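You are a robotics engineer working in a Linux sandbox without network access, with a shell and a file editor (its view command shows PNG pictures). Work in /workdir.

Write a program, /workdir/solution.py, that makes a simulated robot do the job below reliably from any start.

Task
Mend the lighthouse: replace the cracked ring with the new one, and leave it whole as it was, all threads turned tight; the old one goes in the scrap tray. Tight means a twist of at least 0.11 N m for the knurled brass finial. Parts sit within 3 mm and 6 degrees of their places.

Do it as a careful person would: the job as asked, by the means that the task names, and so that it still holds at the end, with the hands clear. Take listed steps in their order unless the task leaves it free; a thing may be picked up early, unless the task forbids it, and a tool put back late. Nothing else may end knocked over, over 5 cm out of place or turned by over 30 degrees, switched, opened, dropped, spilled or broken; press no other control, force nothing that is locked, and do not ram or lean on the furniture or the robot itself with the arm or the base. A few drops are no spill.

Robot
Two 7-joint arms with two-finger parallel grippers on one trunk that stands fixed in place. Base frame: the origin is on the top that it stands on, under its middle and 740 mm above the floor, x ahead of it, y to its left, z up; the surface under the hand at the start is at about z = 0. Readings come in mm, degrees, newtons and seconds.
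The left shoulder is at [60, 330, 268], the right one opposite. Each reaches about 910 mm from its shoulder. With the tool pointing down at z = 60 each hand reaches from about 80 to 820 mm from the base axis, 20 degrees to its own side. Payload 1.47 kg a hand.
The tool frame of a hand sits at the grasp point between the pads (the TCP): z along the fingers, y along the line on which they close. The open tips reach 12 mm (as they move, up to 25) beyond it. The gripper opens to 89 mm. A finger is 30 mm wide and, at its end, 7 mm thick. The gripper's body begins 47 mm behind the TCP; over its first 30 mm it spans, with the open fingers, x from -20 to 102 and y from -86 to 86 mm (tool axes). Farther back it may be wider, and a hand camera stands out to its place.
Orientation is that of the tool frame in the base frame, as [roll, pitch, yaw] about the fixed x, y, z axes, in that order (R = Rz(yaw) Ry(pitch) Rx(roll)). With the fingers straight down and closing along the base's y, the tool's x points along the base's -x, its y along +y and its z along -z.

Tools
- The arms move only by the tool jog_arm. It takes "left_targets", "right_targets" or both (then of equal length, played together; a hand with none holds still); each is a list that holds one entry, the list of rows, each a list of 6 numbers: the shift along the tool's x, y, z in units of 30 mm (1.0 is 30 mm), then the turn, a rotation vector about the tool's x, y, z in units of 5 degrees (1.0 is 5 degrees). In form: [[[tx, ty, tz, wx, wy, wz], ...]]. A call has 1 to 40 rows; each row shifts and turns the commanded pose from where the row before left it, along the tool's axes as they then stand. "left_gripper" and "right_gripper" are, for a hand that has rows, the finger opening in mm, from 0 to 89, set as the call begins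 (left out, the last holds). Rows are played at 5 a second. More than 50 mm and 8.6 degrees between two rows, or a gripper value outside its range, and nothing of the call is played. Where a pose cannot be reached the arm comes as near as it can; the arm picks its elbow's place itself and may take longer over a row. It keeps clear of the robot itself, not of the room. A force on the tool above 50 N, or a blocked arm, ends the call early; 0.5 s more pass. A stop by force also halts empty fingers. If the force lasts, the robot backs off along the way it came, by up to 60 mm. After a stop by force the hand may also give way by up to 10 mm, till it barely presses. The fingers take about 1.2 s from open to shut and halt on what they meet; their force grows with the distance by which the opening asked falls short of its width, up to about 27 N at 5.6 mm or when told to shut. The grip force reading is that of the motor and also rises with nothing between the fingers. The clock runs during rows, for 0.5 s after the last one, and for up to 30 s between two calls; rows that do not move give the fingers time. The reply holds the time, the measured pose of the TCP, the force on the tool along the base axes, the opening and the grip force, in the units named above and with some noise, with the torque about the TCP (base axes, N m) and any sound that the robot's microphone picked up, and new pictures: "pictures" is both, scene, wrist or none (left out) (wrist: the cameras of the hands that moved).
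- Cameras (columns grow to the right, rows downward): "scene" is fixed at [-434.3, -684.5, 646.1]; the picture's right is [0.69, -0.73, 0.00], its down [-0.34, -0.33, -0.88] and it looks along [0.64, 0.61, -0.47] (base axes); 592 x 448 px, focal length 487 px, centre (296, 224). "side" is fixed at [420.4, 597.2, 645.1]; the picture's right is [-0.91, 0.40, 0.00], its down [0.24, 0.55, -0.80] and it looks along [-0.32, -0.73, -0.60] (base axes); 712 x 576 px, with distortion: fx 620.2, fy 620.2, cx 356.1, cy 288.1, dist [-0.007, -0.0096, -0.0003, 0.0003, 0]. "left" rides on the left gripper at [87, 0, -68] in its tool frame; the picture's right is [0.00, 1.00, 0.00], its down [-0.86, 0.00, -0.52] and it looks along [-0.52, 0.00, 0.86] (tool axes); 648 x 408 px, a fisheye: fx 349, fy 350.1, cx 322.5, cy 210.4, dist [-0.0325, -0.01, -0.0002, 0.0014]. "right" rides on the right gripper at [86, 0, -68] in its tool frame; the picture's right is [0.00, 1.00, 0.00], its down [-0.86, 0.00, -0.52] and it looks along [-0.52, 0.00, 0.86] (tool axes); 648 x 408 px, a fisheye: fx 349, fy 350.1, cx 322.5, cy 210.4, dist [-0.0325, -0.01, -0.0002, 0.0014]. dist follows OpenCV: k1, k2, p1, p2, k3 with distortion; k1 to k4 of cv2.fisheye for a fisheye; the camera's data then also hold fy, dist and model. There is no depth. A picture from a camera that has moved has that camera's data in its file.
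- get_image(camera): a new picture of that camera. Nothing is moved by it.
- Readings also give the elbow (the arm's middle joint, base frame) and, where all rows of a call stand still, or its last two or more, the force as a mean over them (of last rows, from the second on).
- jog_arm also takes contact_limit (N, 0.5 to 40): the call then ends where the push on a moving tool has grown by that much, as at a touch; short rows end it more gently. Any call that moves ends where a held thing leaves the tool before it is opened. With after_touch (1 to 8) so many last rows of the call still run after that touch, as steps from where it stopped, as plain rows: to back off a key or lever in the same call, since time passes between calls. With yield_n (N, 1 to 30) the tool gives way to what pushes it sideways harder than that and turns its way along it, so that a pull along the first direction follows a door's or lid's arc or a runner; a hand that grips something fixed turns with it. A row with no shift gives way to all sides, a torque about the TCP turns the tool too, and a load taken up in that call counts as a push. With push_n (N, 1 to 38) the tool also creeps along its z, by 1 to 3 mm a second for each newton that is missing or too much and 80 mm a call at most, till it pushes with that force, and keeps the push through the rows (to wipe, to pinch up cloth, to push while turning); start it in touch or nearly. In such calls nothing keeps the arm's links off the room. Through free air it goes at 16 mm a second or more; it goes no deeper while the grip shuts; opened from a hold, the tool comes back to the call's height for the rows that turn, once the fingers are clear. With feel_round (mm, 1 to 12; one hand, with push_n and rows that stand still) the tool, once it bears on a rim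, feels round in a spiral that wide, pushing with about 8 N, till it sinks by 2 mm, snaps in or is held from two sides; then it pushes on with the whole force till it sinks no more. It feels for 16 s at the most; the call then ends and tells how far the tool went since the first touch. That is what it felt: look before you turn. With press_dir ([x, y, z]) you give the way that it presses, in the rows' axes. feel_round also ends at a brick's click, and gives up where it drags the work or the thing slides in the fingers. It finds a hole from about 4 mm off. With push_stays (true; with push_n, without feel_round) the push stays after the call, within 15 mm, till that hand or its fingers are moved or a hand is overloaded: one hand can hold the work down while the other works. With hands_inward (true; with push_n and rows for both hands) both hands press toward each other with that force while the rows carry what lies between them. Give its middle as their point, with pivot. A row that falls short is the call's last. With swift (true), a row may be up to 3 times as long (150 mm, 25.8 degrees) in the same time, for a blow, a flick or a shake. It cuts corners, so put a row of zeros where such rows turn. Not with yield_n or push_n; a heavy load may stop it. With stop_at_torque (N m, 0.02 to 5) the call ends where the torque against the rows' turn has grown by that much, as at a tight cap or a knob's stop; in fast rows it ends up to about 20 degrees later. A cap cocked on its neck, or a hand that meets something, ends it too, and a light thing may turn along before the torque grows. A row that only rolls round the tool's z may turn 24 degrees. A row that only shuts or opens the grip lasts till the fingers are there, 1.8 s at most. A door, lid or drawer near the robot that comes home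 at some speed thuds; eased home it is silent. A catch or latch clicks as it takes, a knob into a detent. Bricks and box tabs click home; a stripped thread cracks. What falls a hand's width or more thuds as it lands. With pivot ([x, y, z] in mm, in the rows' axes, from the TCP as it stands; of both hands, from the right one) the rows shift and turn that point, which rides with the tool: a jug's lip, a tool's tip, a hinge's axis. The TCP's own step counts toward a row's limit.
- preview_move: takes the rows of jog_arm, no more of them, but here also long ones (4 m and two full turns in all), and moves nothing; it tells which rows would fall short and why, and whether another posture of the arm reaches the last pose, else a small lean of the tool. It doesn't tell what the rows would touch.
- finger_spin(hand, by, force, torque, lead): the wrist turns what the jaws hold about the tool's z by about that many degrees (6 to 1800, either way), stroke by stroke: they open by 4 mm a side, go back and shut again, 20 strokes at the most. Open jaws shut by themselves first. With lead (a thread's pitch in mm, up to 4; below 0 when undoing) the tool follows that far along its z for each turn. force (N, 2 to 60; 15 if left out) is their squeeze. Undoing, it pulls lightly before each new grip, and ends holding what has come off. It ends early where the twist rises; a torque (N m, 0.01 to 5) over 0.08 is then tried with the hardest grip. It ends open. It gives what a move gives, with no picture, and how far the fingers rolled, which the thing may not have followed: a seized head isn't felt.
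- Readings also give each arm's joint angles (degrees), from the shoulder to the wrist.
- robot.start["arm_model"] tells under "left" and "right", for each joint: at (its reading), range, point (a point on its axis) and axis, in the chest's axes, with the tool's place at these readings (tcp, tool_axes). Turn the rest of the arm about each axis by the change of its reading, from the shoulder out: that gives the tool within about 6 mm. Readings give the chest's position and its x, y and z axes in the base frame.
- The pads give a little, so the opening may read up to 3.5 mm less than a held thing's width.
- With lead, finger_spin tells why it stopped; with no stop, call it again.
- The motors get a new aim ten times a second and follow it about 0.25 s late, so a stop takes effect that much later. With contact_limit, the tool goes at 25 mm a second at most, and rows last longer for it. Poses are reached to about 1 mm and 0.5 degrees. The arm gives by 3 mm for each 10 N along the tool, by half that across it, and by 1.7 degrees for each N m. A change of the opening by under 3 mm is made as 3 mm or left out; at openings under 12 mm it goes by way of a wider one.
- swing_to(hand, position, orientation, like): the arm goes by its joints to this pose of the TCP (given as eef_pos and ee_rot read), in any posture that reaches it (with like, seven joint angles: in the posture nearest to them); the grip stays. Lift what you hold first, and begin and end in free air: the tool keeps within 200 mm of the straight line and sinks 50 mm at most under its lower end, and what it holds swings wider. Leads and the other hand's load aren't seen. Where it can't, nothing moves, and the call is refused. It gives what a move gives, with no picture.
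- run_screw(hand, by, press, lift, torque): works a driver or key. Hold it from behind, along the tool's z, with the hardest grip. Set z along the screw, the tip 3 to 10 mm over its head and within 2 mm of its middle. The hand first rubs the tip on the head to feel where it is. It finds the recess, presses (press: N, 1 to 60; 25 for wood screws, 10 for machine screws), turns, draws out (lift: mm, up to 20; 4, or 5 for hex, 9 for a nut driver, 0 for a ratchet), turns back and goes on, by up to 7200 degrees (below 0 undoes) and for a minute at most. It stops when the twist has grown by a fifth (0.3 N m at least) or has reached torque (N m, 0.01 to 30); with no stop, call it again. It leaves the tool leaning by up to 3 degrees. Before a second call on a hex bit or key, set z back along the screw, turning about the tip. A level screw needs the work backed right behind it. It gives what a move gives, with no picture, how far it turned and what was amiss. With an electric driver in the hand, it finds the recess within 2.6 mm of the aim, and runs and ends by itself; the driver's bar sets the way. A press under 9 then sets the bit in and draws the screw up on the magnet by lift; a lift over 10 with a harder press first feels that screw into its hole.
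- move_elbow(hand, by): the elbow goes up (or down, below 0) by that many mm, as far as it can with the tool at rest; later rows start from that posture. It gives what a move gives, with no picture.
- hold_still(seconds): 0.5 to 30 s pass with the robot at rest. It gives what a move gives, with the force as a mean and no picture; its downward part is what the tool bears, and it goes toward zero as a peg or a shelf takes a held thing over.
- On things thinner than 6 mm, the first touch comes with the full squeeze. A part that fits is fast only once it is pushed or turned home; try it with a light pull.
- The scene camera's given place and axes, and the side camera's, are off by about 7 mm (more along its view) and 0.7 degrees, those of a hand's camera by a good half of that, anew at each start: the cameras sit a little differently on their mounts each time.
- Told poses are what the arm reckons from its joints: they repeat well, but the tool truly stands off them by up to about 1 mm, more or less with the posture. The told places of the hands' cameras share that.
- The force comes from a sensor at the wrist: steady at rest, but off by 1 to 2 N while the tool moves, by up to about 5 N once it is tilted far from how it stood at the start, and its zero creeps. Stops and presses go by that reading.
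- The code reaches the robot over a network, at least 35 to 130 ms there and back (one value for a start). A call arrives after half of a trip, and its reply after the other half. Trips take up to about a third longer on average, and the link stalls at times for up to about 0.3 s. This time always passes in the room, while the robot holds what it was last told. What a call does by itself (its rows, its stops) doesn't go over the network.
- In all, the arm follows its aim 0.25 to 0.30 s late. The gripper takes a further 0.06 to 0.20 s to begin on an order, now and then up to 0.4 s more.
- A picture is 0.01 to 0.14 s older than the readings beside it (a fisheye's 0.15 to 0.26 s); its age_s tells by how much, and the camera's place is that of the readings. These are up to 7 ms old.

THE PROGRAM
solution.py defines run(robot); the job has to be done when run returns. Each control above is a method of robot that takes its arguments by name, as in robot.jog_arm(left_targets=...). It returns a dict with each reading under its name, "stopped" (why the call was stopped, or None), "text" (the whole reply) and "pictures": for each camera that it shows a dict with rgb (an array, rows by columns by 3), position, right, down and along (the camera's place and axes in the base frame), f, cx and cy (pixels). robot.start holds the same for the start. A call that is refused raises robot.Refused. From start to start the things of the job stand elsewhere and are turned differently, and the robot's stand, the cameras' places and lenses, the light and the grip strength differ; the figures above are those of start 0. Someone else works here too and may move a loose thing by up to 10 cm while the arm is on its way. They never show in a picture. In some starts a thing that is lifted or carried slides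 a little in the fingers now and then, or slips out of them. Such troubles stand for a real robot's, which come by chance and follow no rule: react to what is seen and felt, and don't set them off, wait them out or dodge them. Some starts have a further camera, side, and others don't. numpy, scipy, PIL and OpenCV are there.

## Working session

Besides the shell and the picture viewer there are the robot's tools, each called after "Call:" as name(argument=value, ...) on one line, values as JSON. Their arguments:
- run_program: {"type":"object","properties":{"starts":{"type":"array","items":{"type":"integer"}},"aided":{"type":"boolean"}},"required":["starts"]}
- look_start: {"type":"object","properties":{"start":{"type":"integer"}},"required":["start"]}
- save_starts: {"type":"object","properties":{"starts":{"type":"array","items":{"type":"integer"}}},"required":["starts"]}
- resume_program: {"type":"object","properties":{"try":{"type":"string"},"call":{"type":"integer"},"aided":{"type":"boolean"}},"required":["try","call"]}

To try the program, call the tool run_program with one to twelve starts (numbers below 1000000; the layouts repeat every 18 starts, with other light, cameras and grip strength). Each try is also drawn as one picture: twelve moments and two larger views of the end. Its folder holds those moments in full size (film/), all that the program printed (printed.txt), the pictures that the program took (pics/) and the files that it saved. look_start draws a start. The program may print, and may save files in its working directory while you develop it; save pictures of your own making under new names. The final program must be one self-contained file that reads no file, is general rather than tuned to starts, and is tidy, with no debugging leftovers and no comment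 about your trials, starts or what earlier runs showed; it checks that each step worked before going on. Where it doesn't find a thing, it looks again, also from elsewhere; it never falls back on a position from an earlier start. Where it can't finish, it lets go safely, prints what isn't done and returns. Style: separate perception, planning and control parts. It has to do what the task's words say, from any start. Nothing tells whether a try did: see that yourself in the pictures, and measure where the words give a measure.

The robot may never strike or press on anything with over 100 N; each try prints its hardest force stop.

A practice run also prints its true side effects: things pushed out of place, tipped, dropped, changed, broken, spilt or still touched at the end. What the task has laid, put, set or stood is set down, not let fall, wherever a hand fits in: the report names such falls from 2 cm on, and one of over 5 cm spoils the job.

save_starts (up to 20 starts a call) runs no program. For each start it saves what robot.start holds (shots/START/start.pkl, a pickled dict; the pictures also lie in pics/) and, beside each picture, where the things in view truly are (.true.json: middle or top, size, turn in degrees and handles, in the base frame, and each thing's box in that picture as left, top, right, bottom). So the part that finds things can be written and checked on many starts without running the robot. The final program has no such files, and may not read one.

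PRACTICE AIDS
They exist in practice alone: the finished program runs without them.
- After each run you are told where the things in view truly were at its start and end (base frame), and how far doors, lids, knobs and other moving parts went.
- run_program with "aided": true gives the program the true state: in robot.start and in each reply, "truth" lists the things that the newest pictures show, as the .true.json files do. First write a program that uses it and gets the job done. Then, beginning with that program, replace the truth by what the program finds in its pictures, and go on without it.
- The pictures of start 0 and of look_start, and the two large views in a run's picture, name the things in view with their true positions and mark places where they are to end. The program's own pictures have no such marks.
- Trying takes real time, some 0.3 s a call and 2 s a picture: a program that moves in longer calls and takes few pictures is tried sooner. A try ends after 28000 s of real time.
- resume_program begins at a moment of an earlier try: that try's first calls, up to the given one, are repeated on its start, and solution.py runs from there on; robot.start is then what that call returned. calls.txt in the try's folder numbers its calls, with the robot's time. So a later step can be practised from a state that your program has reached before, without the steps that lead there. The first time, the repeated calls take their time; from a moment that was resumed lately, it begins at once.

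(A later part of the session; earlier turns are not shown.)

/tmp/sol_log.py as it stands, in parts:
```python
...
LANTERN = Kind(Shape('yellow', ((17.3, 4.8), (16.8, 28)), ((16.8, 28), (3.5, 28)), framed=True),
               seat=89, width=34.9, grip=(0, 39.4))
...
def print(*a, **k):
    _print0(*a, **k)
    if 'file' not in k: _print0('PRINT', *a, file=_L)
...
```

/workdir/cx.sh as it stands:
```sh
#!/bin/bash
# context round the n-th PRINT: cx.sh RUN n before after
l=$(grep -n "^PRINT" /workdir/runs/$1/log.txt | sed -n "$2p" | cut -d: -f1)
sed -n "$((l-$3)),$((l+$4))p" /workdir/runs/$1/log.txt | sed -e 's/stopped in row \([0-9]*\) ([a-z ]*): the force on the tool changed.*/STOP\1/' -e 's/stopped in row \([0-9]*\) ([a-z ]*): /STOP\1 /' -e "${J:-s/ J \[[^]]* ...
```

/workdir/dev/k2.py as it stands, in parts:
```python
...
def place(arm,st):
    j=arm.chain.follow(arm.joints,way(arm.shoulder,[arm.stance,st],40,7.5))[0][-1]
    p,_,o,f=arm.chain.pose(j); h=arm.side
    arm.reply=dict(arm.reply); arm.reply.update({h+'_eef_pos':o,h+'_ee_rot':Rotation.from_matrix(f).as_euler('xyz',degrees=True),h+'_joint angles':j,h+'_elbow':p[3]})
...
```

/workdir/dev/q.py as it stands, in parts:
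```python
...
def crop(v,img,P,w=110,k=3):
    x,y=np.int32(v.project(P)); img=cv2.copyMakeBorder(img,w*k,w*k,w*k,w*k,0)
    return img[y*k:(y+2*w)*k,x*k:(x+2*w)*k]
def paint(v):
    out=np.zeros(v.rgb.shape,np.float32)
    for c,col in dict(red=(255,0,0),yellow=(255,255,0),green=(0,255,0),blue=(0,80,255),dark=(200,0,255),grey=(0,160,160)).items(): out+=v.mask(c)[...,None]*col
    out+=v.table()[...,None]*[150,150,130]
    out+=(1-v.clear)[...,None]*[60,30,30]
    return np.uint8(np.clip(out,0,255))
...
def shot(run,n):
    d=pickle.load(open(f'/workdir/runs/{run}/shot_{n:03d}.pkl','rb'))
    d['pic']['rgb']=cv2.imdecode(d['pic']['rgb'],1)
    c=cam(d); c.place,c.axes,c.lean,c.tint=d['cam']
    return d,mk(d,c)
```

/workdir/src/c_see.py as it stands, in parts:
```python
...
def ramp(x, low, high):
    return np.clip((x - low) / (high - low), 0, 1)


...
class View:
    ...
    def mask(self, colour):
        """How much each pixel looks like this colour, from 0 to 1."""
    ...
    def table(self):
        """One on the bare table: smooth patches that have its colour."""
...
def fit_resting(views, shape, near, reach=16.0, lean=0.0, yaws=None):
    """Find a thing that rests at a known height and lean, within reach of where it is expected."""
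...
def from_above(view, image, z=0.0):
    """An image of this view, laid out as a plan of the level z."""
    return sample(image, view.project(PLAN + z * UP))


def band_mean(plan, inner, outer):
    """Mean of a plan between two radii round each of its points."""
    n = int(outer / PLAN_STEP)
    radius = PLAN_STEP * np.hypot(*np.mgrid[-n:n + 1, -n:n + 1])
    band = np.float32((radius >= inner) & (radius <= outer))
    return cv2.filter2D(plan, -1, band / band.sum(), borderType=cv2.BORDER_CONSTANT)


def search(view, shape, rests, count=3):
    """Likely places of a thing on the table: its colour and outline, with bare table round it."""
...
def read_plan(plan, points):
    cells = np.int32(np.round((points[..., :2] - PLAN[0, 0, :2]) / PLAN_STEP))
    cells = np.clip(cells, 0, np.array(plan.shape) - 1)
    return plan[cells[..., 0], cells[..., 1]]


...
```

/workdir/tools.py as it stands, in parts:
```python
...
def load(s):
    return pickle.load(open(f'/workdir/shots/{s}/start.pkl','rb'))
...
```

```bash
cd /workdir; W=170 ./cx.sh 033_start144 1 8 30 | cut -c1-190; echo ======; W=170 ./cx.sh 033_start148 4 1 42 | cut -c1-190
```

```text
74 170.8 r set_fingers<unscrew<take [140.7,-150.5,171.0] [0.1,-153.9] F [-0.1,0.5,0.0] op 22.8 17.2 E [22,-244] 
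75 171.8 r wait<relieve<unscrew<take [140.7,-150.5,171.0] [0.1,-153.9] F [-0.3,0.0,-0.1] op 22.8 17.6 E [22,-244] 
76 174.2 r feel<slide [140.5,-150.0,177.7] [-0.3,-153.9] F [-0.2,-0.1,-0.6] op 22.8 17.5 E [25,-241] 
77 175.2 r wait<relieve<come_out<take [140.5,-150.0,177.7] [-0.3,-153.9] F [-0.4,-0.2,-0.6] op 22.8 16.9 E [25,-241] 
78 177.0 r feel<slide [139.7,-150.4,197.2] [0.0,-153.9] F [-0.1,0.3,-0.9] op 22.8 17.3 E [26,-244] 
   plan best<park 150 0.1s ['r [240.  10.] roll 0 tilt 0 sw 0.0 c 2.2+0.0'] 0
80 183.3 r go<travel [240.6,9.3,133.0] [-0.2,62.3] F [-0.2,0.1,-0.5] op 22.8 17.5 E [5,8] 
82 187.9 r go [239.0,10.8,60.3] [-54.9,101.1] F [-0.4,0.7,0.0] op 22.8 17.4 E [219,-153] 
PRINT DROP ('finial','table') -54.902676725315494
83 189.9 r set_fingers [239.0,10.8,60.3] [-54.9,101.1] F [0.1,0.7,0.5] op 84.8 0.0 E [219,-153] 
84 192.4 r wait [239.0,10.8,60.3] [-54.9,101.1] F [-0.3,0.7,0.4] op 84.8 0.0 E [219,-153] 
PRINT Trying again: the finial has left the fingers.
85 193.6 r set_fingers<back_off [239.0,10.8,60.2] [-54.9,101.1] F [-0.2,0.8,0.5] op 88.8 0.0 E [219,-153] 
86 195.3 r go<come_out [238.8,10.3,199.9] [-54.8,102.1] F [-0.3,0.7,0.2] op 88.8 0.1 E [94,-198] 
   plan best<lookout<find<recover 118 0.1s ['r [304.  33.] roll 0 tilt 0 sw 0.0 c 0.0+0.0'] 0
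88 198.7 r go<travel [304.8,32.7,345.7] [-0.1,55.9] F [0.0,0.0,-0.4] op 88.8 0.0 E [9,5] 
PIC 9 look<find<recover
   fit yellow [  97.8 -211.5    0. ] 0.54 moved 14.2 err [-127.2 -283.5   29. ] tilt 180 yaw 163.0
   fit yellow [  97.5 -211.6    0. ] 0.57 moved 14.0 lean 90 to 229 err [-127.5 -283.6   29. ] tilt 180 yaw 163.0
   fit yellow [  96.4 -214.     0. ] 0.75 moved 13.8 lean 144 to 38 err [-128.6 -286.    29. ] tilt 180 yaw 163.0
   plan best<lookout<find<recover 116 0.1s ['r [199.  94.] roll 0 tilt 0 sw 0.0 c 0.6+0.0'] 0
92 202.2 r go<travel [199.0,94.5,344.3] [0.1,71.9] F [0.2,0.1,-0.1] op 88.8 0.1 E [5,20] 
PIC 10 look<find<recover
   fit yellow [ 126.9 -224.8    0. ] 0.50 moved 8.8 lean 90 to 219 err [ -97.1 -296.8   29. ] tilt 180 yaw 163.0
   fit yellow [ 129.5 -230.2    0. ] 0.72 moved 3.1 lean 144 to 55 err [ -94.5 -302.2   29. ] tilt 180 yaw 163.0
   fit yellow [ 114.6 -226.7    0. ] 0.55 moved 15.5 err [-109.4 -298.7   29. ] tilt 180 yaw 163.0
   fit yellow [ 118.8 -225.1    0. ] 0.57 moved 20.0 lean 90 to 121 err [-105.2 -297.1   29. ] tilt 180 yaw 163.0
   plan best<lookout<find<recover 117 0.1s ['r [199. -27.] roll 0 tilt 0 sw 0.0 c 0.1+0.0'] 0
96 206.1 r go<travel [199.0,-27.5,345.1] [0.1,65.1] F [-0.1,0.4,-0.1] op 88.8 0.1 E [-34,-85] 
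PIC 11 look<find<recover
   plan best<lookout<find<recover 118 0.1s ['r [300.   0.] roll 0 tilt 0 sw 0.0 c 0.0+0.0'] 0
100 209.4 r go<travel [300.5,0.0,344.5] [0.2,54.1] F [-0.2,0.3,-0.3] op 88.8 0.0 E [-3,-19] 
PIC 12 look<find<recover
   fit yellow [  97.9 -203.3    0. ] 0.68 moved 15.7 lean 144 to 46 err [-125.1 -274.3   29. ] tilt 180 yaw 163.0
104 214.5 r go<rest [397.5,-359.4,399.8] [-0.1,-5.0] F [0.0,0.0,0.0] op 88.8 0.0 E [-72,-80] 
105 215.5 r lift_elbow<rest<make_way_for<can_do [397.7,-359.1,399.7] [-0.1,-4.9] F [-0.1,0.3,-0.2] op 88.8 0.0 E [-75,-59] 
   plan best<lookout<find<recover 71 0.4s ['l [300. 260.] roll 0 tilt 0 sw 0.0 c 0.9+0.0'] 2.0
107 217.5 l go<travel [357.5,243.4,344.3] [-0.2,-16.1] F [-0.3,-0.1,-0.4] op 88.8 0.1 E [-113,21] 
PIC 13 look<find<recover
======
271 480.2 l wait [360.0,49.2,69.8] [-55.3,-42.9] F [0.0,0.0,0.3] op 84.7 0.1 E [135,-132] 
PRINT Trying again: the lantern has left the fingers.
272 481.4 l set_fingers<back_off [360.0,49.2,69.8] [-55.3,-42.9] F [0.0,0.0,0.4] op 88.7 0.1 E [135,-132] 
273 483.1 l go<come_out [360.0,49.0,200.9] [-55.1,-43.4] F [0.2,0.0,0.2] op 88.7 0.0 E [-30,29] 
   plan best<lookout<find<recover 103 0.1s ['l [453.  27.] roll 0 tilt 0 sw 0.0 c 0.1+0.0'] 0
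275 486.1 l go<travel [454.3,27.4,344.7] [-0.1,-37.8] F [0.1,0.0,0.0] op 88.7 0.1 E [56,-43] 
PIC 38 look<find<recover
   plan best<lookout<find<recover 111 0.1s ['l [348.  88.] roll 0 tilt 0 sw 0.0 c 0.0+0.0'] 0
279 489.8 l go<travel [347.8,87.3,345.3] [0.0,-39.7] F [0.3,-0.1,0.2] op 88.7 0.2 E [-41,27] 
PIC 39 look<find<recover
   plan best<lookout<find<recover 116 0.1s ['l [348. -34.] roll 0 tilt 0 sw 0.0 c 0.1+0.0'] 0
283 493.2 l go<travel [348.0,-33.2,345.4] [0.0,-51.8] F [0.2,-0.1,0.4] op 88.7 0.0 E [20,-31] 
PIC 40 look<find<recover
   plan best<lookout<find<recover 118 0.1s ['l [300.   0.] roll 0 tilt 0 sw 0.0 c 0.0+0.0'] 0
287 496.5 l go<travel [299.6,0.0,344.9] [-0.3,-53.9] F [0.2,0.0,0.5] op 88.7 0.1 E [-23,7] 
PIC 41 look<find<recover
   plan best<lookout<find<recover 71 0.4s ['l [300. 260.] roll 0 tilt 0 sw 0.0 c 0.9+0.0'] 0
291 501.2 l go<travel [357.4,243.0,346.0] [0.0,-16.3] F [0.2,-0.1,0.3] op 88.7 0.1 E [-101,54] 
PIC 42 look<find<recover
295 504.9 l go<rest [398.8,360.4,400.0] [0.0,5.3] F [0.3,-0.1,0.3] op 88.7 0.1 E [-76,35] 
296 505.8 l lift_elbow<rest<make_way_for<can_do [398.7,360.2,399.9] [0.0,5.2] F [0.2,0.0,0.4] op 88.7 0.0 E [-76,35] 
   plan best<lookout<find<recover 71 0.4s ['r [ 300. -260.] roll 0 tilt 0 sw 0.0 c 0.9+0.0'] 2.0
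298 507.8 r go<travel [357.2,-243.8,345.0] [-0.2,16.1] F [0.2,0.2,-0.5] op 88.7 0.0 E [-103,-51] 
PIC 43 look<find<recover
   fit yellow [428.4  -7.    0. ] 0.51 moved 13.9 err [ 4.4 -5.  -4. ] tilt 90 yaw -126.0
   fit yellow [425.   -3.8   0. ] 0.63 moved 9.3 lean 90 to 324 err [ 1.  -1.8 -4. ] tilt 90 yaw -126.0
302 511.2 r go<rest [399.4,-358.5,400.8] [0.2,-4.8] F [-0.1,0.0,-0.3] op 88.7 0.0 E [-74,-32] 
303 512.1 r lift_elbow<rest<make_way_for<can_do [399.3,-358.3,400.7] [0.2,-4.8] F [-0.1,0.0,-0.2] op 88.7 0.1 E [-73,-32] 
   plan best<lookout<find<recover 92 0.2s ['l [425.  -4.] roll 0 tilt 0 sw 0.0 c 0.1+0.0'] 0.5
305 515.7 l go<travel [424.5,-4.7,346.5] [-0.2,-42.4] F [0.2,0.1,0.6] op 88.7 0.1 E [52,-44] 
PIC 44 look<find<recover
   plan best<lookout<find<recover 60 0.5s ['l [300. 520.] roll 0 tilt 0 sw 0.0 c 0.8+0.0'] 0
309 522.6 l go<travel [348.0,557.1,346.0] [-0.1,38.3] F [0.2,0.0,0.4] op 88.7 0.0 E [-86,25] 
310 523.7 l lift_elbow<travel<find<recover [348.3,557.0,345.7] [-0.1,38.3] F [0.1,-0.1,0.4] op 88.7 0.0 E [-72,1] 
PIC 45 look<find<recover
   fit yellow [420.7  -5.2   0. ] 0.67 moved 10.1 err [-3.3 -3.2 -4. ] tilt 90 yaw -126.0
   fit yellow [419.3  -1.9   0. ] 0.76 moved 7.6 lean 90 to 328 err [-4.7  0.1 -4. ] tilt 90 yaw -126.0
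   fit yellow [420.5  -5.4   0. ] 0.66 moved 28.9 err [-3.5 -3.4 -4. ] tilt 90 yaw -126.0
   fit yellow [423.2  -4.3   0. ] 0.76 moved 29.1 lean 90 to 148 err [-0.8 -2.3 -4. ] tilt 90 yaw -126.0
   plan best<lookout<inspect<recover 60 0.1s ['l [423.  -4.] roll 20 tilt 0 sw 0.0 c 0.7+0.0'] 0
   plan best<lookout<close_views<inspect 30 0.1s ['l [423.  -4.] roll 20 tilt 0 sw 0.0 c 0.7+0.0'] 0
315 530.9 l go<travel [456.5,-16.3,117.8] [0.2,-22.6] F [0.2,0.2,0.2] op 88.7 0.1 E [123,-74] 
PIC 46 look<close_views<inspect<recover
   plan best<lookout<close_views<inspect 24 0.1s ['l [423.  -4.] roll 60 tilt 0 sw 0.0 c 0.9+0.0'] 0
```

View /workdir/runs/033_start144/film.png

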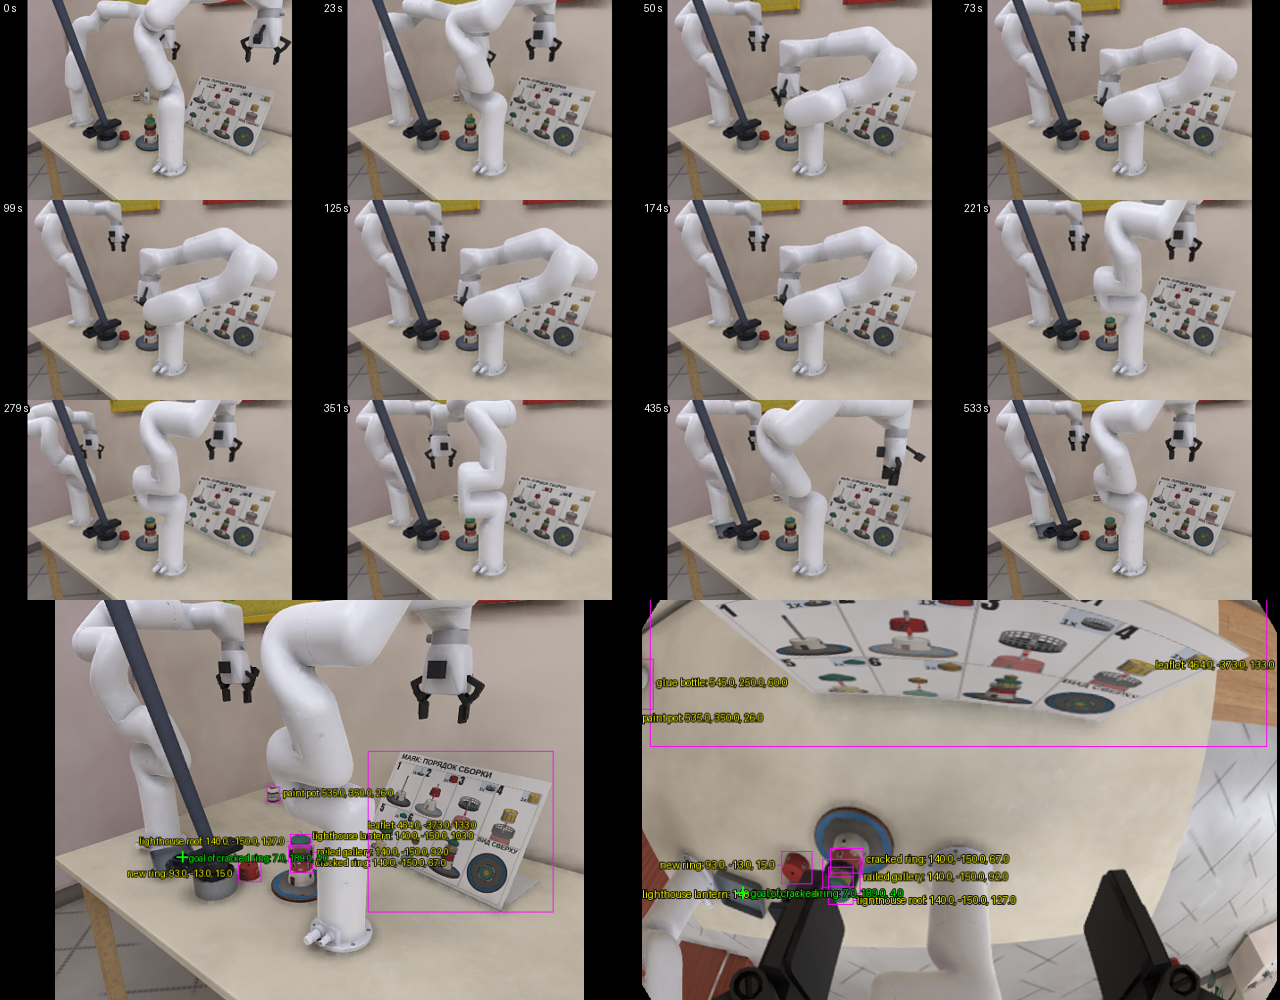

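```bash
cd /workdir && cat > dev/q41.py <<'E'
exec(open('/workdir/dev/q.py').read())
ims=[]
for n in (38,39,41,44,46,47):
    d,v=shot('033_start148',n); P=np.array([424,-2,15.])
    big=lambda im: cv2.resize(im,None,fx=3,fy=3,interpolation=cv2.INTER_CUBIC)
    ims+=[np.vstack([crop(v,big(v.rgb),P,60),crop(v,big(paint(v)),P,60)])]
    shape=LANTERN.shape; r=shape.radius
    colour = from_above(v, v.mask(shape.colour), shape.height / 2)
    inside = band_mean(colour, shape.bare, max(0.7 * r, 1.2 * shape.bare)); alone = 1 - band_mean(colour, r + 22, r + 40)
    on_table = ramp(band_mean(from_above(v, v.table()), r + 15, r + 70), 0.1, 0.4)
    print(n,[read_plan(p,P).round(2) for p in (inside,alone,on_table)], v.white)
cv2.imwrite('v/a.png',np.hstack(ims)[:,:,::-1])
E
python3 dev/q41.py
```

```text
38 [np.float32(0.55), np.float32(0.96), np.float32(1.0)] [188.57 175.27 157.96]
39 [np.float32(0.0), np.float32(1.0), np.float32(1.0)] [170.12 157.93 142.25]
41 [np.float32(0.67), np.float32(0.97), np.float32(1.0)] [167.64 155.41 139.66]
44 [np.float32(0.54), np.float32(0.96), np.float32(1.0)] [167.27 155.38 139.86]
46 [np.float32(0.59), np.float32(0.95), np.float32(1.0)] [172.86 160.26 143.82]
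47 [np.float32(0.54), np.float32(0.95), np.float32(1.0)] [171.24 158.6  142.23]Traceback (most recent call last):
  File "/workdir/dev/q41.py", line 12, in <module>
    cv2.imwrite('v/a.png',np.hstack(ims)[:,:,::-1])
                          ~~~~~~~~~^^^^^
    return _nx.concatenate(arrs, 1, dtype=dtype, casting=casting)
           ~~~~~~~~~~~~~~~^^^^^^^^^^^^^^^^^^^^^^^^^^^^^^^^^^^^^^^
ValueError: all the input array dimensions except for the concatenation axis must match exactly, but along dimension 0, the array at index 0 has size 720 and the array at index 1 has size 0
```

View /workdir/v/a.png

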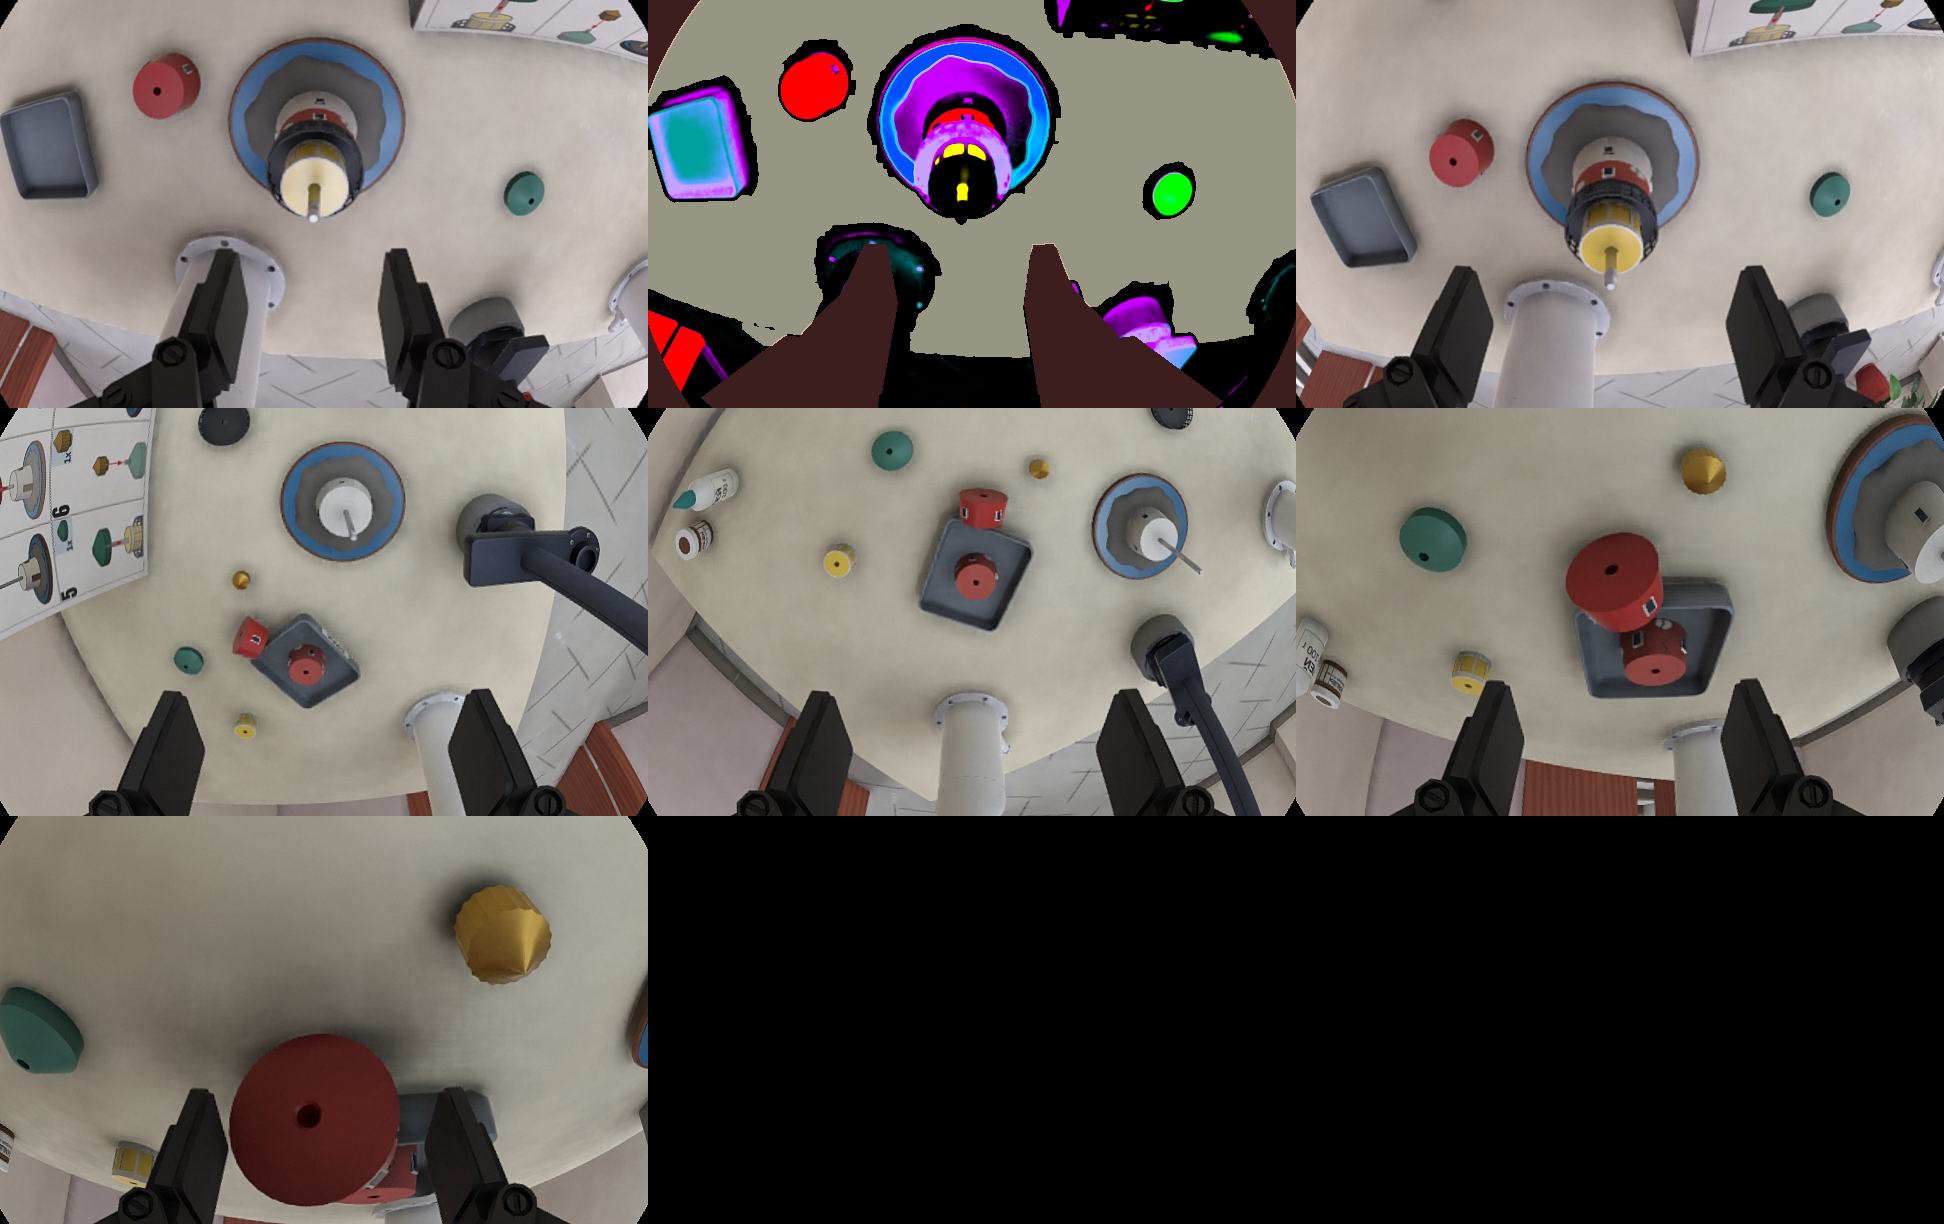

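```bash
cd /workdir && sed -i 's/for n in (38,39,41,44,46,47)/for n in (38,41,44,46,47)/' dev/q41.py && cat >> dev/q41.py <<'E'
for n in (38,41,44):
    d,v=shot('033_start148',n)
    print(n,[(s.place[:2].round(),round(float(s.score),2),s.lean) for s in search(v,LANTERN.shape,LANTERN.rests)], [round(float(fit_resting([v],LANTERN.shape,np.array([424,-2,0.]),12,l).score),2) for l in (0,90)])
E
python3 dev/q41.py | tail -3; W=170 ./cx.sh 033_start148 5 14 1 | cut -c1-190
```

```text
38 [(array([425.,  -2.]), 0.46, 90), (array([461.,  21.]), 0.35, 90)] [0.38, 0.46]
41 [(array([466.,  15.]), 0.37, 90), (array([419.,   2.]), 0.33, 0)] [0.33, 0.29]
44 [(array([425.,  -2.]), 0.44, 90), (array([467.,  19.]), 0.32, 90)] [0.38, 0.44]
   fit yellow [423.2  -4.3   0. ] 0.76 moved 29.1 lean 90 to 148 err [-0.8 -2.3 -4. ] tilt 90 yaw -126.0
   plan best<lookout<inspect<recover 60 0.1s ['l [423.  -4.] roll 20 tilt 0 sw 0.0 c 0.7+0.0'] 0
   plan best<lookout<close_views<inspect 30 0.1s ['l [423.  -4.] roll 20 tilt 0 sw 0.0 c 0.7+0.0'] 0
315 530.9 l go<travel [456.5,-16.3,117.8] [0.2,-22.6] F [0.2,0.2,0.2] op 88.7 0.1 E [123,-74] 
PIC 46 look<close_views<inspect<recover
   plan best<lookout<close_views<inspect 24 0.1s ['l [423.  -4.] roll 60 tilt 0 sw 0.0 c 0.9+0.0'] 0
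319 534.5 l go<travel [456.9,5.9,119.6] [0.3,17.4] F [0.2,-0.1,0.4] op 88.7 0.1 E [109,-70] 
PIC 47 look<close_views<inspect<recover
   plan best<lookout<close_views<inspect 20 0.1s ['l [423.  -4.] roll -80 tilt 0 sw 0.0 c 1.2+0.0'] 0
323 541.9 l go<travel [404.0,-34.0,119.8] [-0.1,-122.7] F [0.3,-0.3,0.3] op 88.7 0.0 E [95,-73] 
PIC 48 look<close_views<inspect<recover
   fit yellow [424.6  -2.    0. ] 0.32 moved 2.8 err [ 0.6  0.  -4. ] tilt 90 yaw -126.0
   fit yellow [427.4  -4.5   0. ] 0.55 moved 4.3 lean 90 to 144 err [ 3.4 -2.5 -4. ] tilt 90 yaw -126.0
   plan best<righting 0 0.0s None None
PRINT Trying again: no hand can get at the fallen lantern.
   plan best<righting 0 0.0s None None
```

View /workdir/v/a.png

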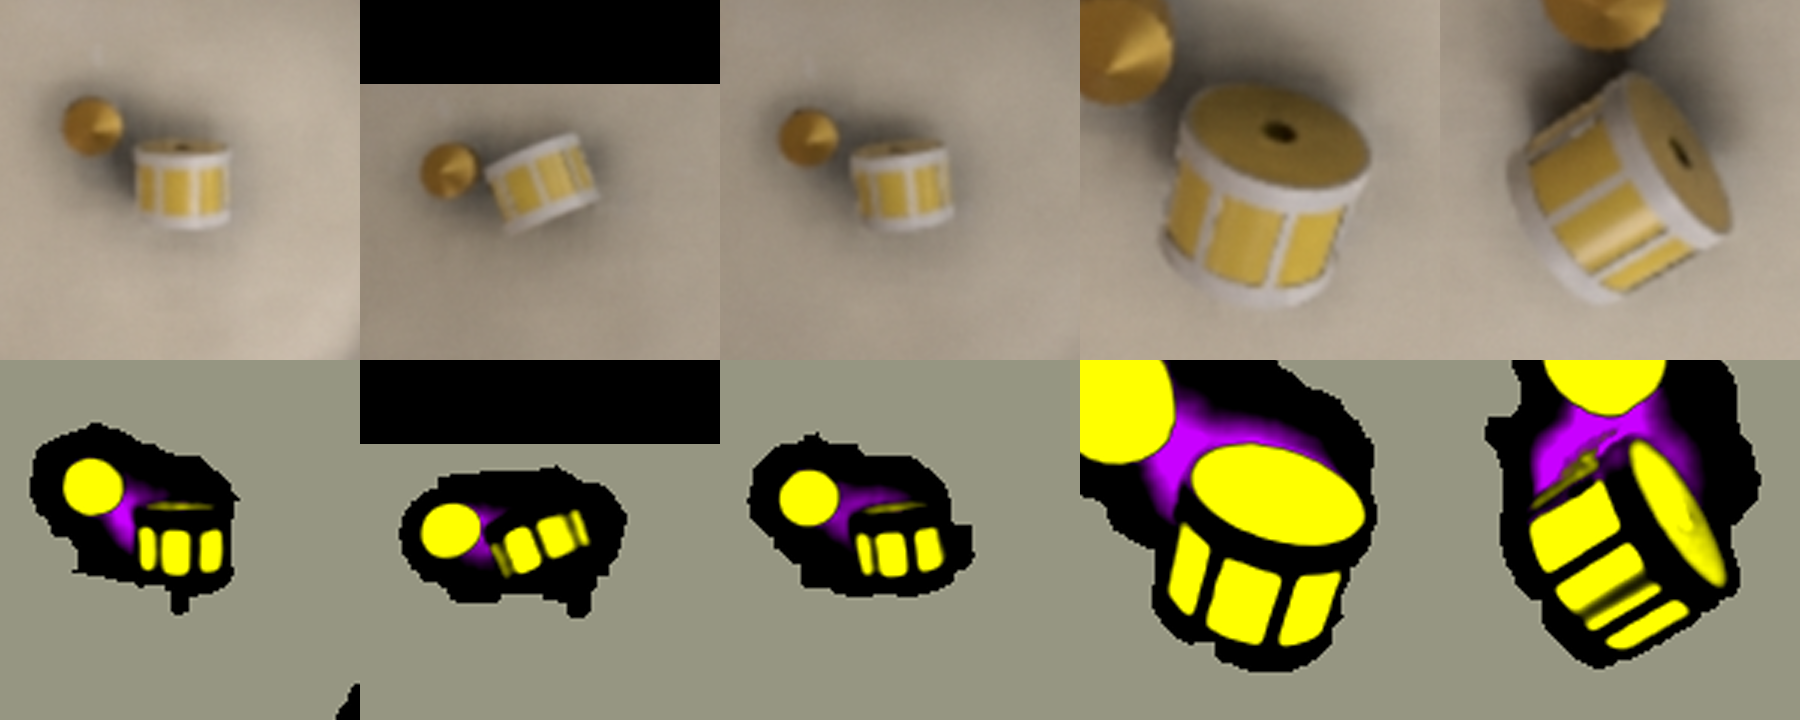

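```bash
cd /workdir && for s in 145 146 147 148 149 150 151; do echo "== $s"; grep -n "PRINT\|plan.*righting\|STEP" runs/033_start$s/log.txt | cut -c1-150 | grep -A3 "DROP" | grep -v "^--" | cut -c1-140 | head -12; python3 - <<E
import pickle,glob
T={}
for f in sorted(glob.glob('runs/033_start$s/shot_*.pkl')):
    for t in pickle.load(open(f,'rb'))['truth']:
        k=round(t.get('tilt',0)/10)*10
        if not T.setdefault(t['name'],[k])[-1]==k: T[t['name']].append(k)
print({n:v for n,v in T.items() if any(v)})
E
done
```

```text
== 145
130:PRINT DROP ('lantern', 'table') -59.703862848966374
133:PRINT Trying again: the lantern has left the fingers.
158:STEP 4 bring gallery table after call 149
180:STEP 5 bring cracked ring tray after call 169
225:PRINT DROP ('new ring', 'rod') 25.1
228:PRINT Trying again: the new ring has left the fingers.
304:STEP 7 bring gallery rod after call 270
313:PRINT Trying again: the gallery is not where it was.
{}
== 146
103:PRINT DROP ('roof', 'table') -60.000755747356145
106:PRINT Trying again: the roof has left the fingers.
138:STEP 3 bring lantern table after call 126
160:STEP 4 bring gallery table after call 146
378:PRINT DROP ('finial', 'rod') -44.80026240249844
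381:PRINT Trying again: the finial has left the fingers.
409:   plan best<righting<fetch<bring 9 0.1s ['r [301.   3.] roll 36 tilt -5 sw 0.0 c 0.5+0.0'] 0
459:   plan best<righting<fetch<bring 4 0.1s ['l [419. 155.] roll 120 tilt 15 sw 0.0 c 4.1+0.0'] 2.0
{'knurled brass finial': [0, 140, 90, 20, 0]}
== 147
145:PRINT DROP ('gallery', 'table') -60.00004723434915
148:PRINT Trying again: the gallery has left the fingers.
189:STEP 5 bring cracked ring tray after call 186
208:PRINT DROP ('cracked ring', 'tray') -30.100264815787913
211:PRINT Trying again: the cracked ring has left the fingers.
270:STEP 6 bring new ring rod after call 250
287:PRINT Trying again: the new ring is not where it was.
{}
== 148
77:PRINT DROP ('finial', 'table') -54.800219052508055
80:PRINT Trying again: the finial has left the fingers.
115:STEP 2 bring roof table after call 102
136:STEP 3 bring lantern table after call 121
296:PRINT DROP ('lantern', 'rod') -55.30048671745968
299:PRINT Trying again: the lantern has left the fingers.
349:   plan best<righting<fetch<bring 0 0.0s None None
350:PRINT Trying again: no hand can get at the fallen lantern.
{'lighthouse lantern': [0, 90]}
== 149
124:PRINT DROP ('lantern', 'table') -59.7000476902248
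127:PRINT Trying again: the lantern has left the fingers.
157:STEP 4 bring gallery table after call 151
179:STEP 5 bring cracked ring tray after call 171
230:PRINT DROP ('new ring', 'rod') 25.200061145142932
233:PRINT Trying again: the new ring has left the fingers.
269:   plan best<righting<fetch<bring 133 0.1s ['l [576. -45.] roll -120 tilt 25 sw 0.0 c 1.7+0.0'] 0
319:   plan best<righting<fetch<bring 2 0.1s ['l [249.  60.] roll -61 tilt 15 sw 0.0 c 6.2+0.0'] 0
{'new ring': [0, 180, 100, 20, 0]}
== 150
424:PRINT DROP ('finial', 'rod') -45.00006544986356
427:PRINT Trying again: the finial has left the fingers.
461:   plan best<righting<fetch<bring 8 0.2s ['r [229. -29.] roll 58 tilt 5 sw 0.0 c 0.3+0.0'] 0.5
507:   plan best<righting<fetch<bring 2 0.1s ['r [194.  24.] roll 37 tilt 15 sw 0.0 c 4.5+0.0'] 0
{'knurled brass finial': [0, 140, 90, 20, 0]}
== 151
155:PRINT DROP ('gallery', 'table') -60.00118085315306
158:PRINT Trying again: the gallery has left the fingers.
163:PRINT Trying again: the left arm fell short.
168:PRINT Trying again: the left arm was stopped on its way.
231:PRINT DROP ('cracked ring', 'tray') 24.900060745959333
234:PRINT Trying again: the cracked ring has left the fingers.
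296:STEP 6 bring new ring rod after call 276
315:PRINT Trying again: the new ring has left the fingers.
{}
```

```bash
cd /workdir && W=170 ./cx.sh 033_start147 6 32 8 | cut -c1-170; echo =====; W=170 ./cx.sh 033_start151 3 16 16 | cut -c1-170; echo ====; W=170 ./cx.sh 033_start150 1 5 3 | cut -c1-170
```

```text
373 649.5 l go<come_out [239.9,-49.2,209.7] [0.1,-67.2] F [-0.4,-0.2,0.1] op 50.7 0.0 E [-20,-22] 
PIC 57 look<thread_on<deliver
   fit blue [240.  -49.8   0. ] 0.76 moved 0.2 err [-0.   0.2  0. ] tilt 0 yaw -90.0
   onrod yellow [240.  -48.8  88.7] 0.73 err [-0.   0.2 -0.3] tilt 0 yaw -90.0
STEP 9 bring roof rod after call 375
377 655.3 l go<rest [400.4,359.8,397.6] [0.1,4.8] F [-0.5,-0.1,0.1] op 50.7 0.0 E [-73,-2] 
   plan pick 571 0.3s ['r [280.  91.] roll -20 tilt 0 sw 0.0 c 0.1+0.0','r [240. -50.] roll 20 tilt 0 sw 0.0 c 0.1+0.0'] 0.5
380 660.9 r go<travel [279.5,90.9,129.7] [0.0,42.4] F [0.5,0.1,0.0] op 63.9 0.0 E [67,71] 
PIC 58 look<take
   fit green [279.6  90.8   0. ] 0.90 moved 0.2 err [-0.4 -0.2  0. ] tilt 0 yaw -125.0
383 667.5 r feel<go_in [279.7,90.8,23.7] [0.0,42.4] F [0.4,0.3,-0.1] op 63.9 0.0 E [119,111] 
PIC 59 look<take
   fit green [279.8  90.9   0. ] 0.76 moved 0.2 err [-0.2 -0.1  0. ] tilt 0 yaw -125.0
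386 669.9 r go<trim [279.5,90.9,24.6] [0.0,42.4] F [0.5,0.2,-0.1] op 63.9 0.0 E [119,109] 
387 671.9 r set_fingers<shut_on<take [279.5,90.9,24.6] [0.0,42.4] F [0.7,0.2,0.0] op 47.1 18.7 E [119,109] 
388 673.6 r go<come_out [279.4,91.2,130.1] [0.0,42.4] F [0.7,0.1,-0.4] op 47.1 18.5 E [67,71] 
   plan best<put<deliver 1 0.1s ['r [240. -50.] roll 20 tilt 0 sw 0.0 c 0.1+0.0'] 0
390 676.8 r go<travel [240.3,-50.6,194.1] [0.1,77.3] F [0.6,0.2,-0.1] op 47.1 18.7 E [-87,-30] 
391 677.9 r lift_elbow<travel<thread_on<deliver [240.2,-50.8,193.9] [0.1,77.3] F [0.4,0.1,-0.2] op 47.1 18.9 E [-51,-56] 
PIC 60 look<aim<thread_on<deliver
   held green [-0.1 -0.  24.9] 0.2 score 0.82 change [-0.2 -0.   0.3] err [-0.8  0.3 -0.2] tilt 0 yaw -90.0
   fit blue [240. -50.   0.] 0.74 moved 0.2 err [0. 0. 0.] tilt 0 yaw -90.0
394 680.4 r go<trim [240.4,-49.5,175.7] [0.1,77.3] F [0.5,0.3,-0.1] op 47.1 18.3 E [-44,-49] 
395 682.7 r feel<slide [240.5,-49.4,169.0] [0.0,77.3] F [0.3,0.2,-0.2] op 47.1 18.8 E [-44,-47] STOP9
396 683.8 r wait<relieve<slide<thread_on [240.5,-49.4,169.0] [0.0,77.3] F [0.1,-0.3,-0.6] op 47.1 18.7 E [-44,-47] 
397 686.5 r feel<slide [240.6,-49.5,159.3] [0.2,77.3] F [0.4,0.2,-0.1] op 47.1 19.1 E [-39,-42] 
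398 687.5 r feel<slide [240.8,-49.5,158.7] [0.2,77.3] F [0.4,-0.2,0.2] op 47.1 18.8 E [-39,-42] STOP2
399 688.6 r wait<relieve<slide<thread_on [240.8,-49.5,158.7] [0.2,77.3] F [0.2,-0.1,0.0] op 47.1 18.1 E [-39,-42] 
400 689.7 r feel<slide [240.8,-49.5,158.8] [0.2,77.3] F [0.4,-0.1,0.1] op 47.1 18.4 E [-39,-42] STOP3
401 690.8 r wait<relieve<slide<thread_on [240.8,-49.5,158.7] [0.2,77.3] F [0.3,-0.1,0.2] op 47.1 18.2 E [-39,-42] 
402 692.0 r feel<slide [240.6,-49.5,158.4] [0.0,77.3] F [0.7,0.0,-0.2] op 47.1 18.7 E [-41,-42] STOP3
403 693.0 r wait<relieve<slide<thread_on [240.6,-49.5,158.5] [0.0,77.3] F [0.6,0.1,-0.2] op 47.1 18.7 E [-41,-42] 
PRINT Trying again: the roof does not come down on its seat.
404 694.1 r wait<relieve<come_out<back_off [240.6,-49.5,158.5] [0.0,77.3] F [0.6,0.2,-0.3] op 47.1 18.4 E [-41,-42] 
405 696.7 r feel<slide [240.6,-49.4,194.3] [0.2,77.3] F [0.5,0.2,-0.4] op 47.1 18.9 E [-51,-55] 
   plan best<put<deliver 1 0.1s ['r [240. -50.] roll 20 tilt 0 sw 0.0 c 5.1+0.0'] 0
407 698.2 r go<travel [240.3,-49.8,195.3] [0.2,77.3] F [0.4,0.1,-0.4] op 47.1 18.7 E [-51,-55] 
PIC 61 look<aim<thread_on<deliver
   held green [-0.3 -0.  24.7] -0.9 score 0.81 change [-0.2 -0.  -0.2] err [-0.1  0.2  0.4] tilt 1 yaw -90.0
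   fit blue [240.4 -49.9   0. ] 0.74 moved 0.4 err [0.4 0.1 0. ] tilt 0 yaw -90.0
410 700.6 r go<trim [240.0,-50.1,176.1] [-0.9,77.2] F [0.7,0.2,-0.3] op 47.1 18.3 E [-49,-53] 
=====
138 281.5 l feel<go_in [141.1,-48.7,105.6] [-0.2,-58.3] F [0.1,-0.1,-0.1] op 73.3 0.0 E [-4,-32] 
139 282.7 l go<trim [140.6,-49.5,106.5] [0.3,-57.8] F [0.1,0.0,-0.6] op 73.3 0.1 E [-3,-33] 
140 284.3 l set_fingers<shut_on<take [141.1,-50.0,106.5] [0.2,-57.8] F [0.1,-0.4,0.2] op 57.9 27.3 E [-3,-33] 
141 285.4 l wait<relieve<come_out<take [141.1,-50.0,106.5] [0.2,-57.8] F [0.1,-0.3,0.3] op 57.9 27.3 E [-3,-33] 
142 290.0 l feel<slide [141.0,-49.5,194.4] [0.2,-57.8] F [0.0,0.1,-0.3] op 57.9 26.8 E [-33,7] 
   plan best<park 148 0.1s ['l [461. 150.] roll 0 tilt 0 sw 0.0 c 6.8+0.0'] 0
144 297.2 l go<travel [461.0,149.5,131.2] [-0.2,-24.3] F [0.4,0.1,-0.2] op 57.9 26.9 E [56,-26] 
146 301.4 l go [461.1,150.5,79.6] [-60.0,-24.6] F [-0.1,0.2,-0.4] op 57.9 27.4 E [194,-57] 
PRINT DROP ('gallery','table') -60.00118085315306
147 302.8 l set_fingers [461.1,150.5,79.6] [-60.0,-24.6] F [-0.1,0.1,-0.1] op 84.5 0.0 E [194,-57] 
148 305.4 l wait [461.1,150.5,79.6] [-60.0,-24.6] F [-0.1,0.0,-0.1] op 84.5 0.1 E [194,-57] 
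PRINT Trying again: the gallery has left the fingers.
149 306.6 l set_fingers<back_off [461.1,150.5,79.5] [-60.0,-24.6] F [-0.1,0.1,-0.1] op 88.3 0.0 E [194,-57] 
150 308.4 l go<come_out [460.7,151.4,200.4] [-59.8,-23.8] F [-0.2,0.1,0.0] op 88.3 0.0 E [12,-12] 
   plan best<lookout<find<recover 55 0.2s ['l [551. 142.] roll 20 tilt 0 sw 0.0 c 0.3+0.0'] 0
152 311.7 l go<travel [544.8,139.8,343.2] [-1.9,-0.5] F [-20.6,1.3,-4.1] op 88.3 0.0 E [85,-23] 
PRINT Trying again: the left arm fell short.
   plan best<lookout<find<recover 55 0.1s ['l [551. 142.] roll -20 tilt 0 sw 0.0 c 0.3+0.0'] 0
154 313.4 l go<travel [547.3,158.2,342.4] [-4.5,-11.6] F [-1.1,0.9,0.1] op 88.3 0.1 E [68,-18] STOP4 the force on the tool passed its limit a
155 315.0 l wait<go<travel<find [546.8,157.2,341.5] [-3.5,-12.4] F [-0.8,0.4,0.0] op 88.3 0.0 E [72,-18] 
156 316.4 l go<travel [544.4,140.3,343.2] [-1.9,-0.7] F [-0.4,0.0,-0.2] op 88.3 0.1 E [84,-23] 
PRINT Trying again: the left arm was stopped on its way.
   plan best<lookout<find<recover 55 0.1s ['l [551. 142.] roll -60 tilt 0 sw 0.0 c 0.5+0.0'] 0
158 320.0 l go<travel [550.6,141.0,345.2] [0.0,-81.1] F [-0.1,-0.4,-0.1] op 88.3 0.0 E [102,-19] 
PIC 18 look<find<recover
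   fit dark [529.9 125.    0. ] 0.97 moved 6.0 err [0.9 1.  0. ] tilt 0 yaw -52.0
   fit dark [569.  620.8   0. ] 0.55 moved 10.1 err [ 40.  496.8   0. ] tilt 0 yaw -52.0
   plan best<lookout<find<recover 46 0.1s ['l [530. 125.] roll 60 tilt 0 sw 0.0 c 0.5+0.0'] 0
162 326.2 l go<travel [530.3,125.3,345.2] [-0.1,36.4] F [0.2,0.1,-0.2] op 88.3 0.0 E [82,-26] 
PIC 19 look<find<recover
   fit dark [530.2 125.6   0. ] 0.96 moved 6.4 err [1.2 1.6 0. ] tilt 0 yaw -52.0
   plan best<lookout<inspect<recover 57 0.1s ['l [530. 126.] roll 100 tilt 0 sw 0.0 c 1.7+0.0'] 0
   plan best<lookout<close_views<inspect 30 0.1s ['l [530. 126.] roll 100 tilt 0 sw 0.0 c 1.7+0.0'] 0
====
111 234.4 l go<travel [198.8,30.4,129.6] [0.1,-65.2] F [0.1,0.2,0.2] op 47.6 17.5 E [-54,22] 
112 235.4 l lift_elbow<travel [198.9,30.2,129.8] [0.1,-65.2] F [0.0,0.2,0.4] op 47.6 17.5 E [-54,22] 
114 241.7 l go [196.1,37.4,108.5] [-60.6,-86.9] F [0.2,0.0,-0.3] op 47.6 17.3 E [98,279] STOP18 the arm was blocked (forearm on somethi
115 243.2 l wait<go [196.0,37.2,108.5] [-60.6,-86.9] F [0.3,-0.1,-0.3] op 47.6 17.3 E [97,279] 
116 246.0 l go [198.8,30.6,200.3] [-26.6,-74.2] F [0.0,0.4,0.3] op 47.6 17.7 E [77,218] 
PRINT Trying again: the left arm was stopped on its way.
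   plan best<park<deliver 150 0.1s ['l [199.  30.] roll -20 tilt 0 sw 0.0 c 2.7+0.0'] 0
118 248.4 l go<travel [198.6,29.8,129.3] [0.0,-85.0] F [0.0,0.0,0.0] op 47.6 17.4 E [118,92] 
119 249.8 l lift_elbow<travel<set_down<deliver [198.5,30.1,129.3] [0.0,-85.0] F [0.4,0.4,0.1] op 47.6 17.9 E [21,57] 
```

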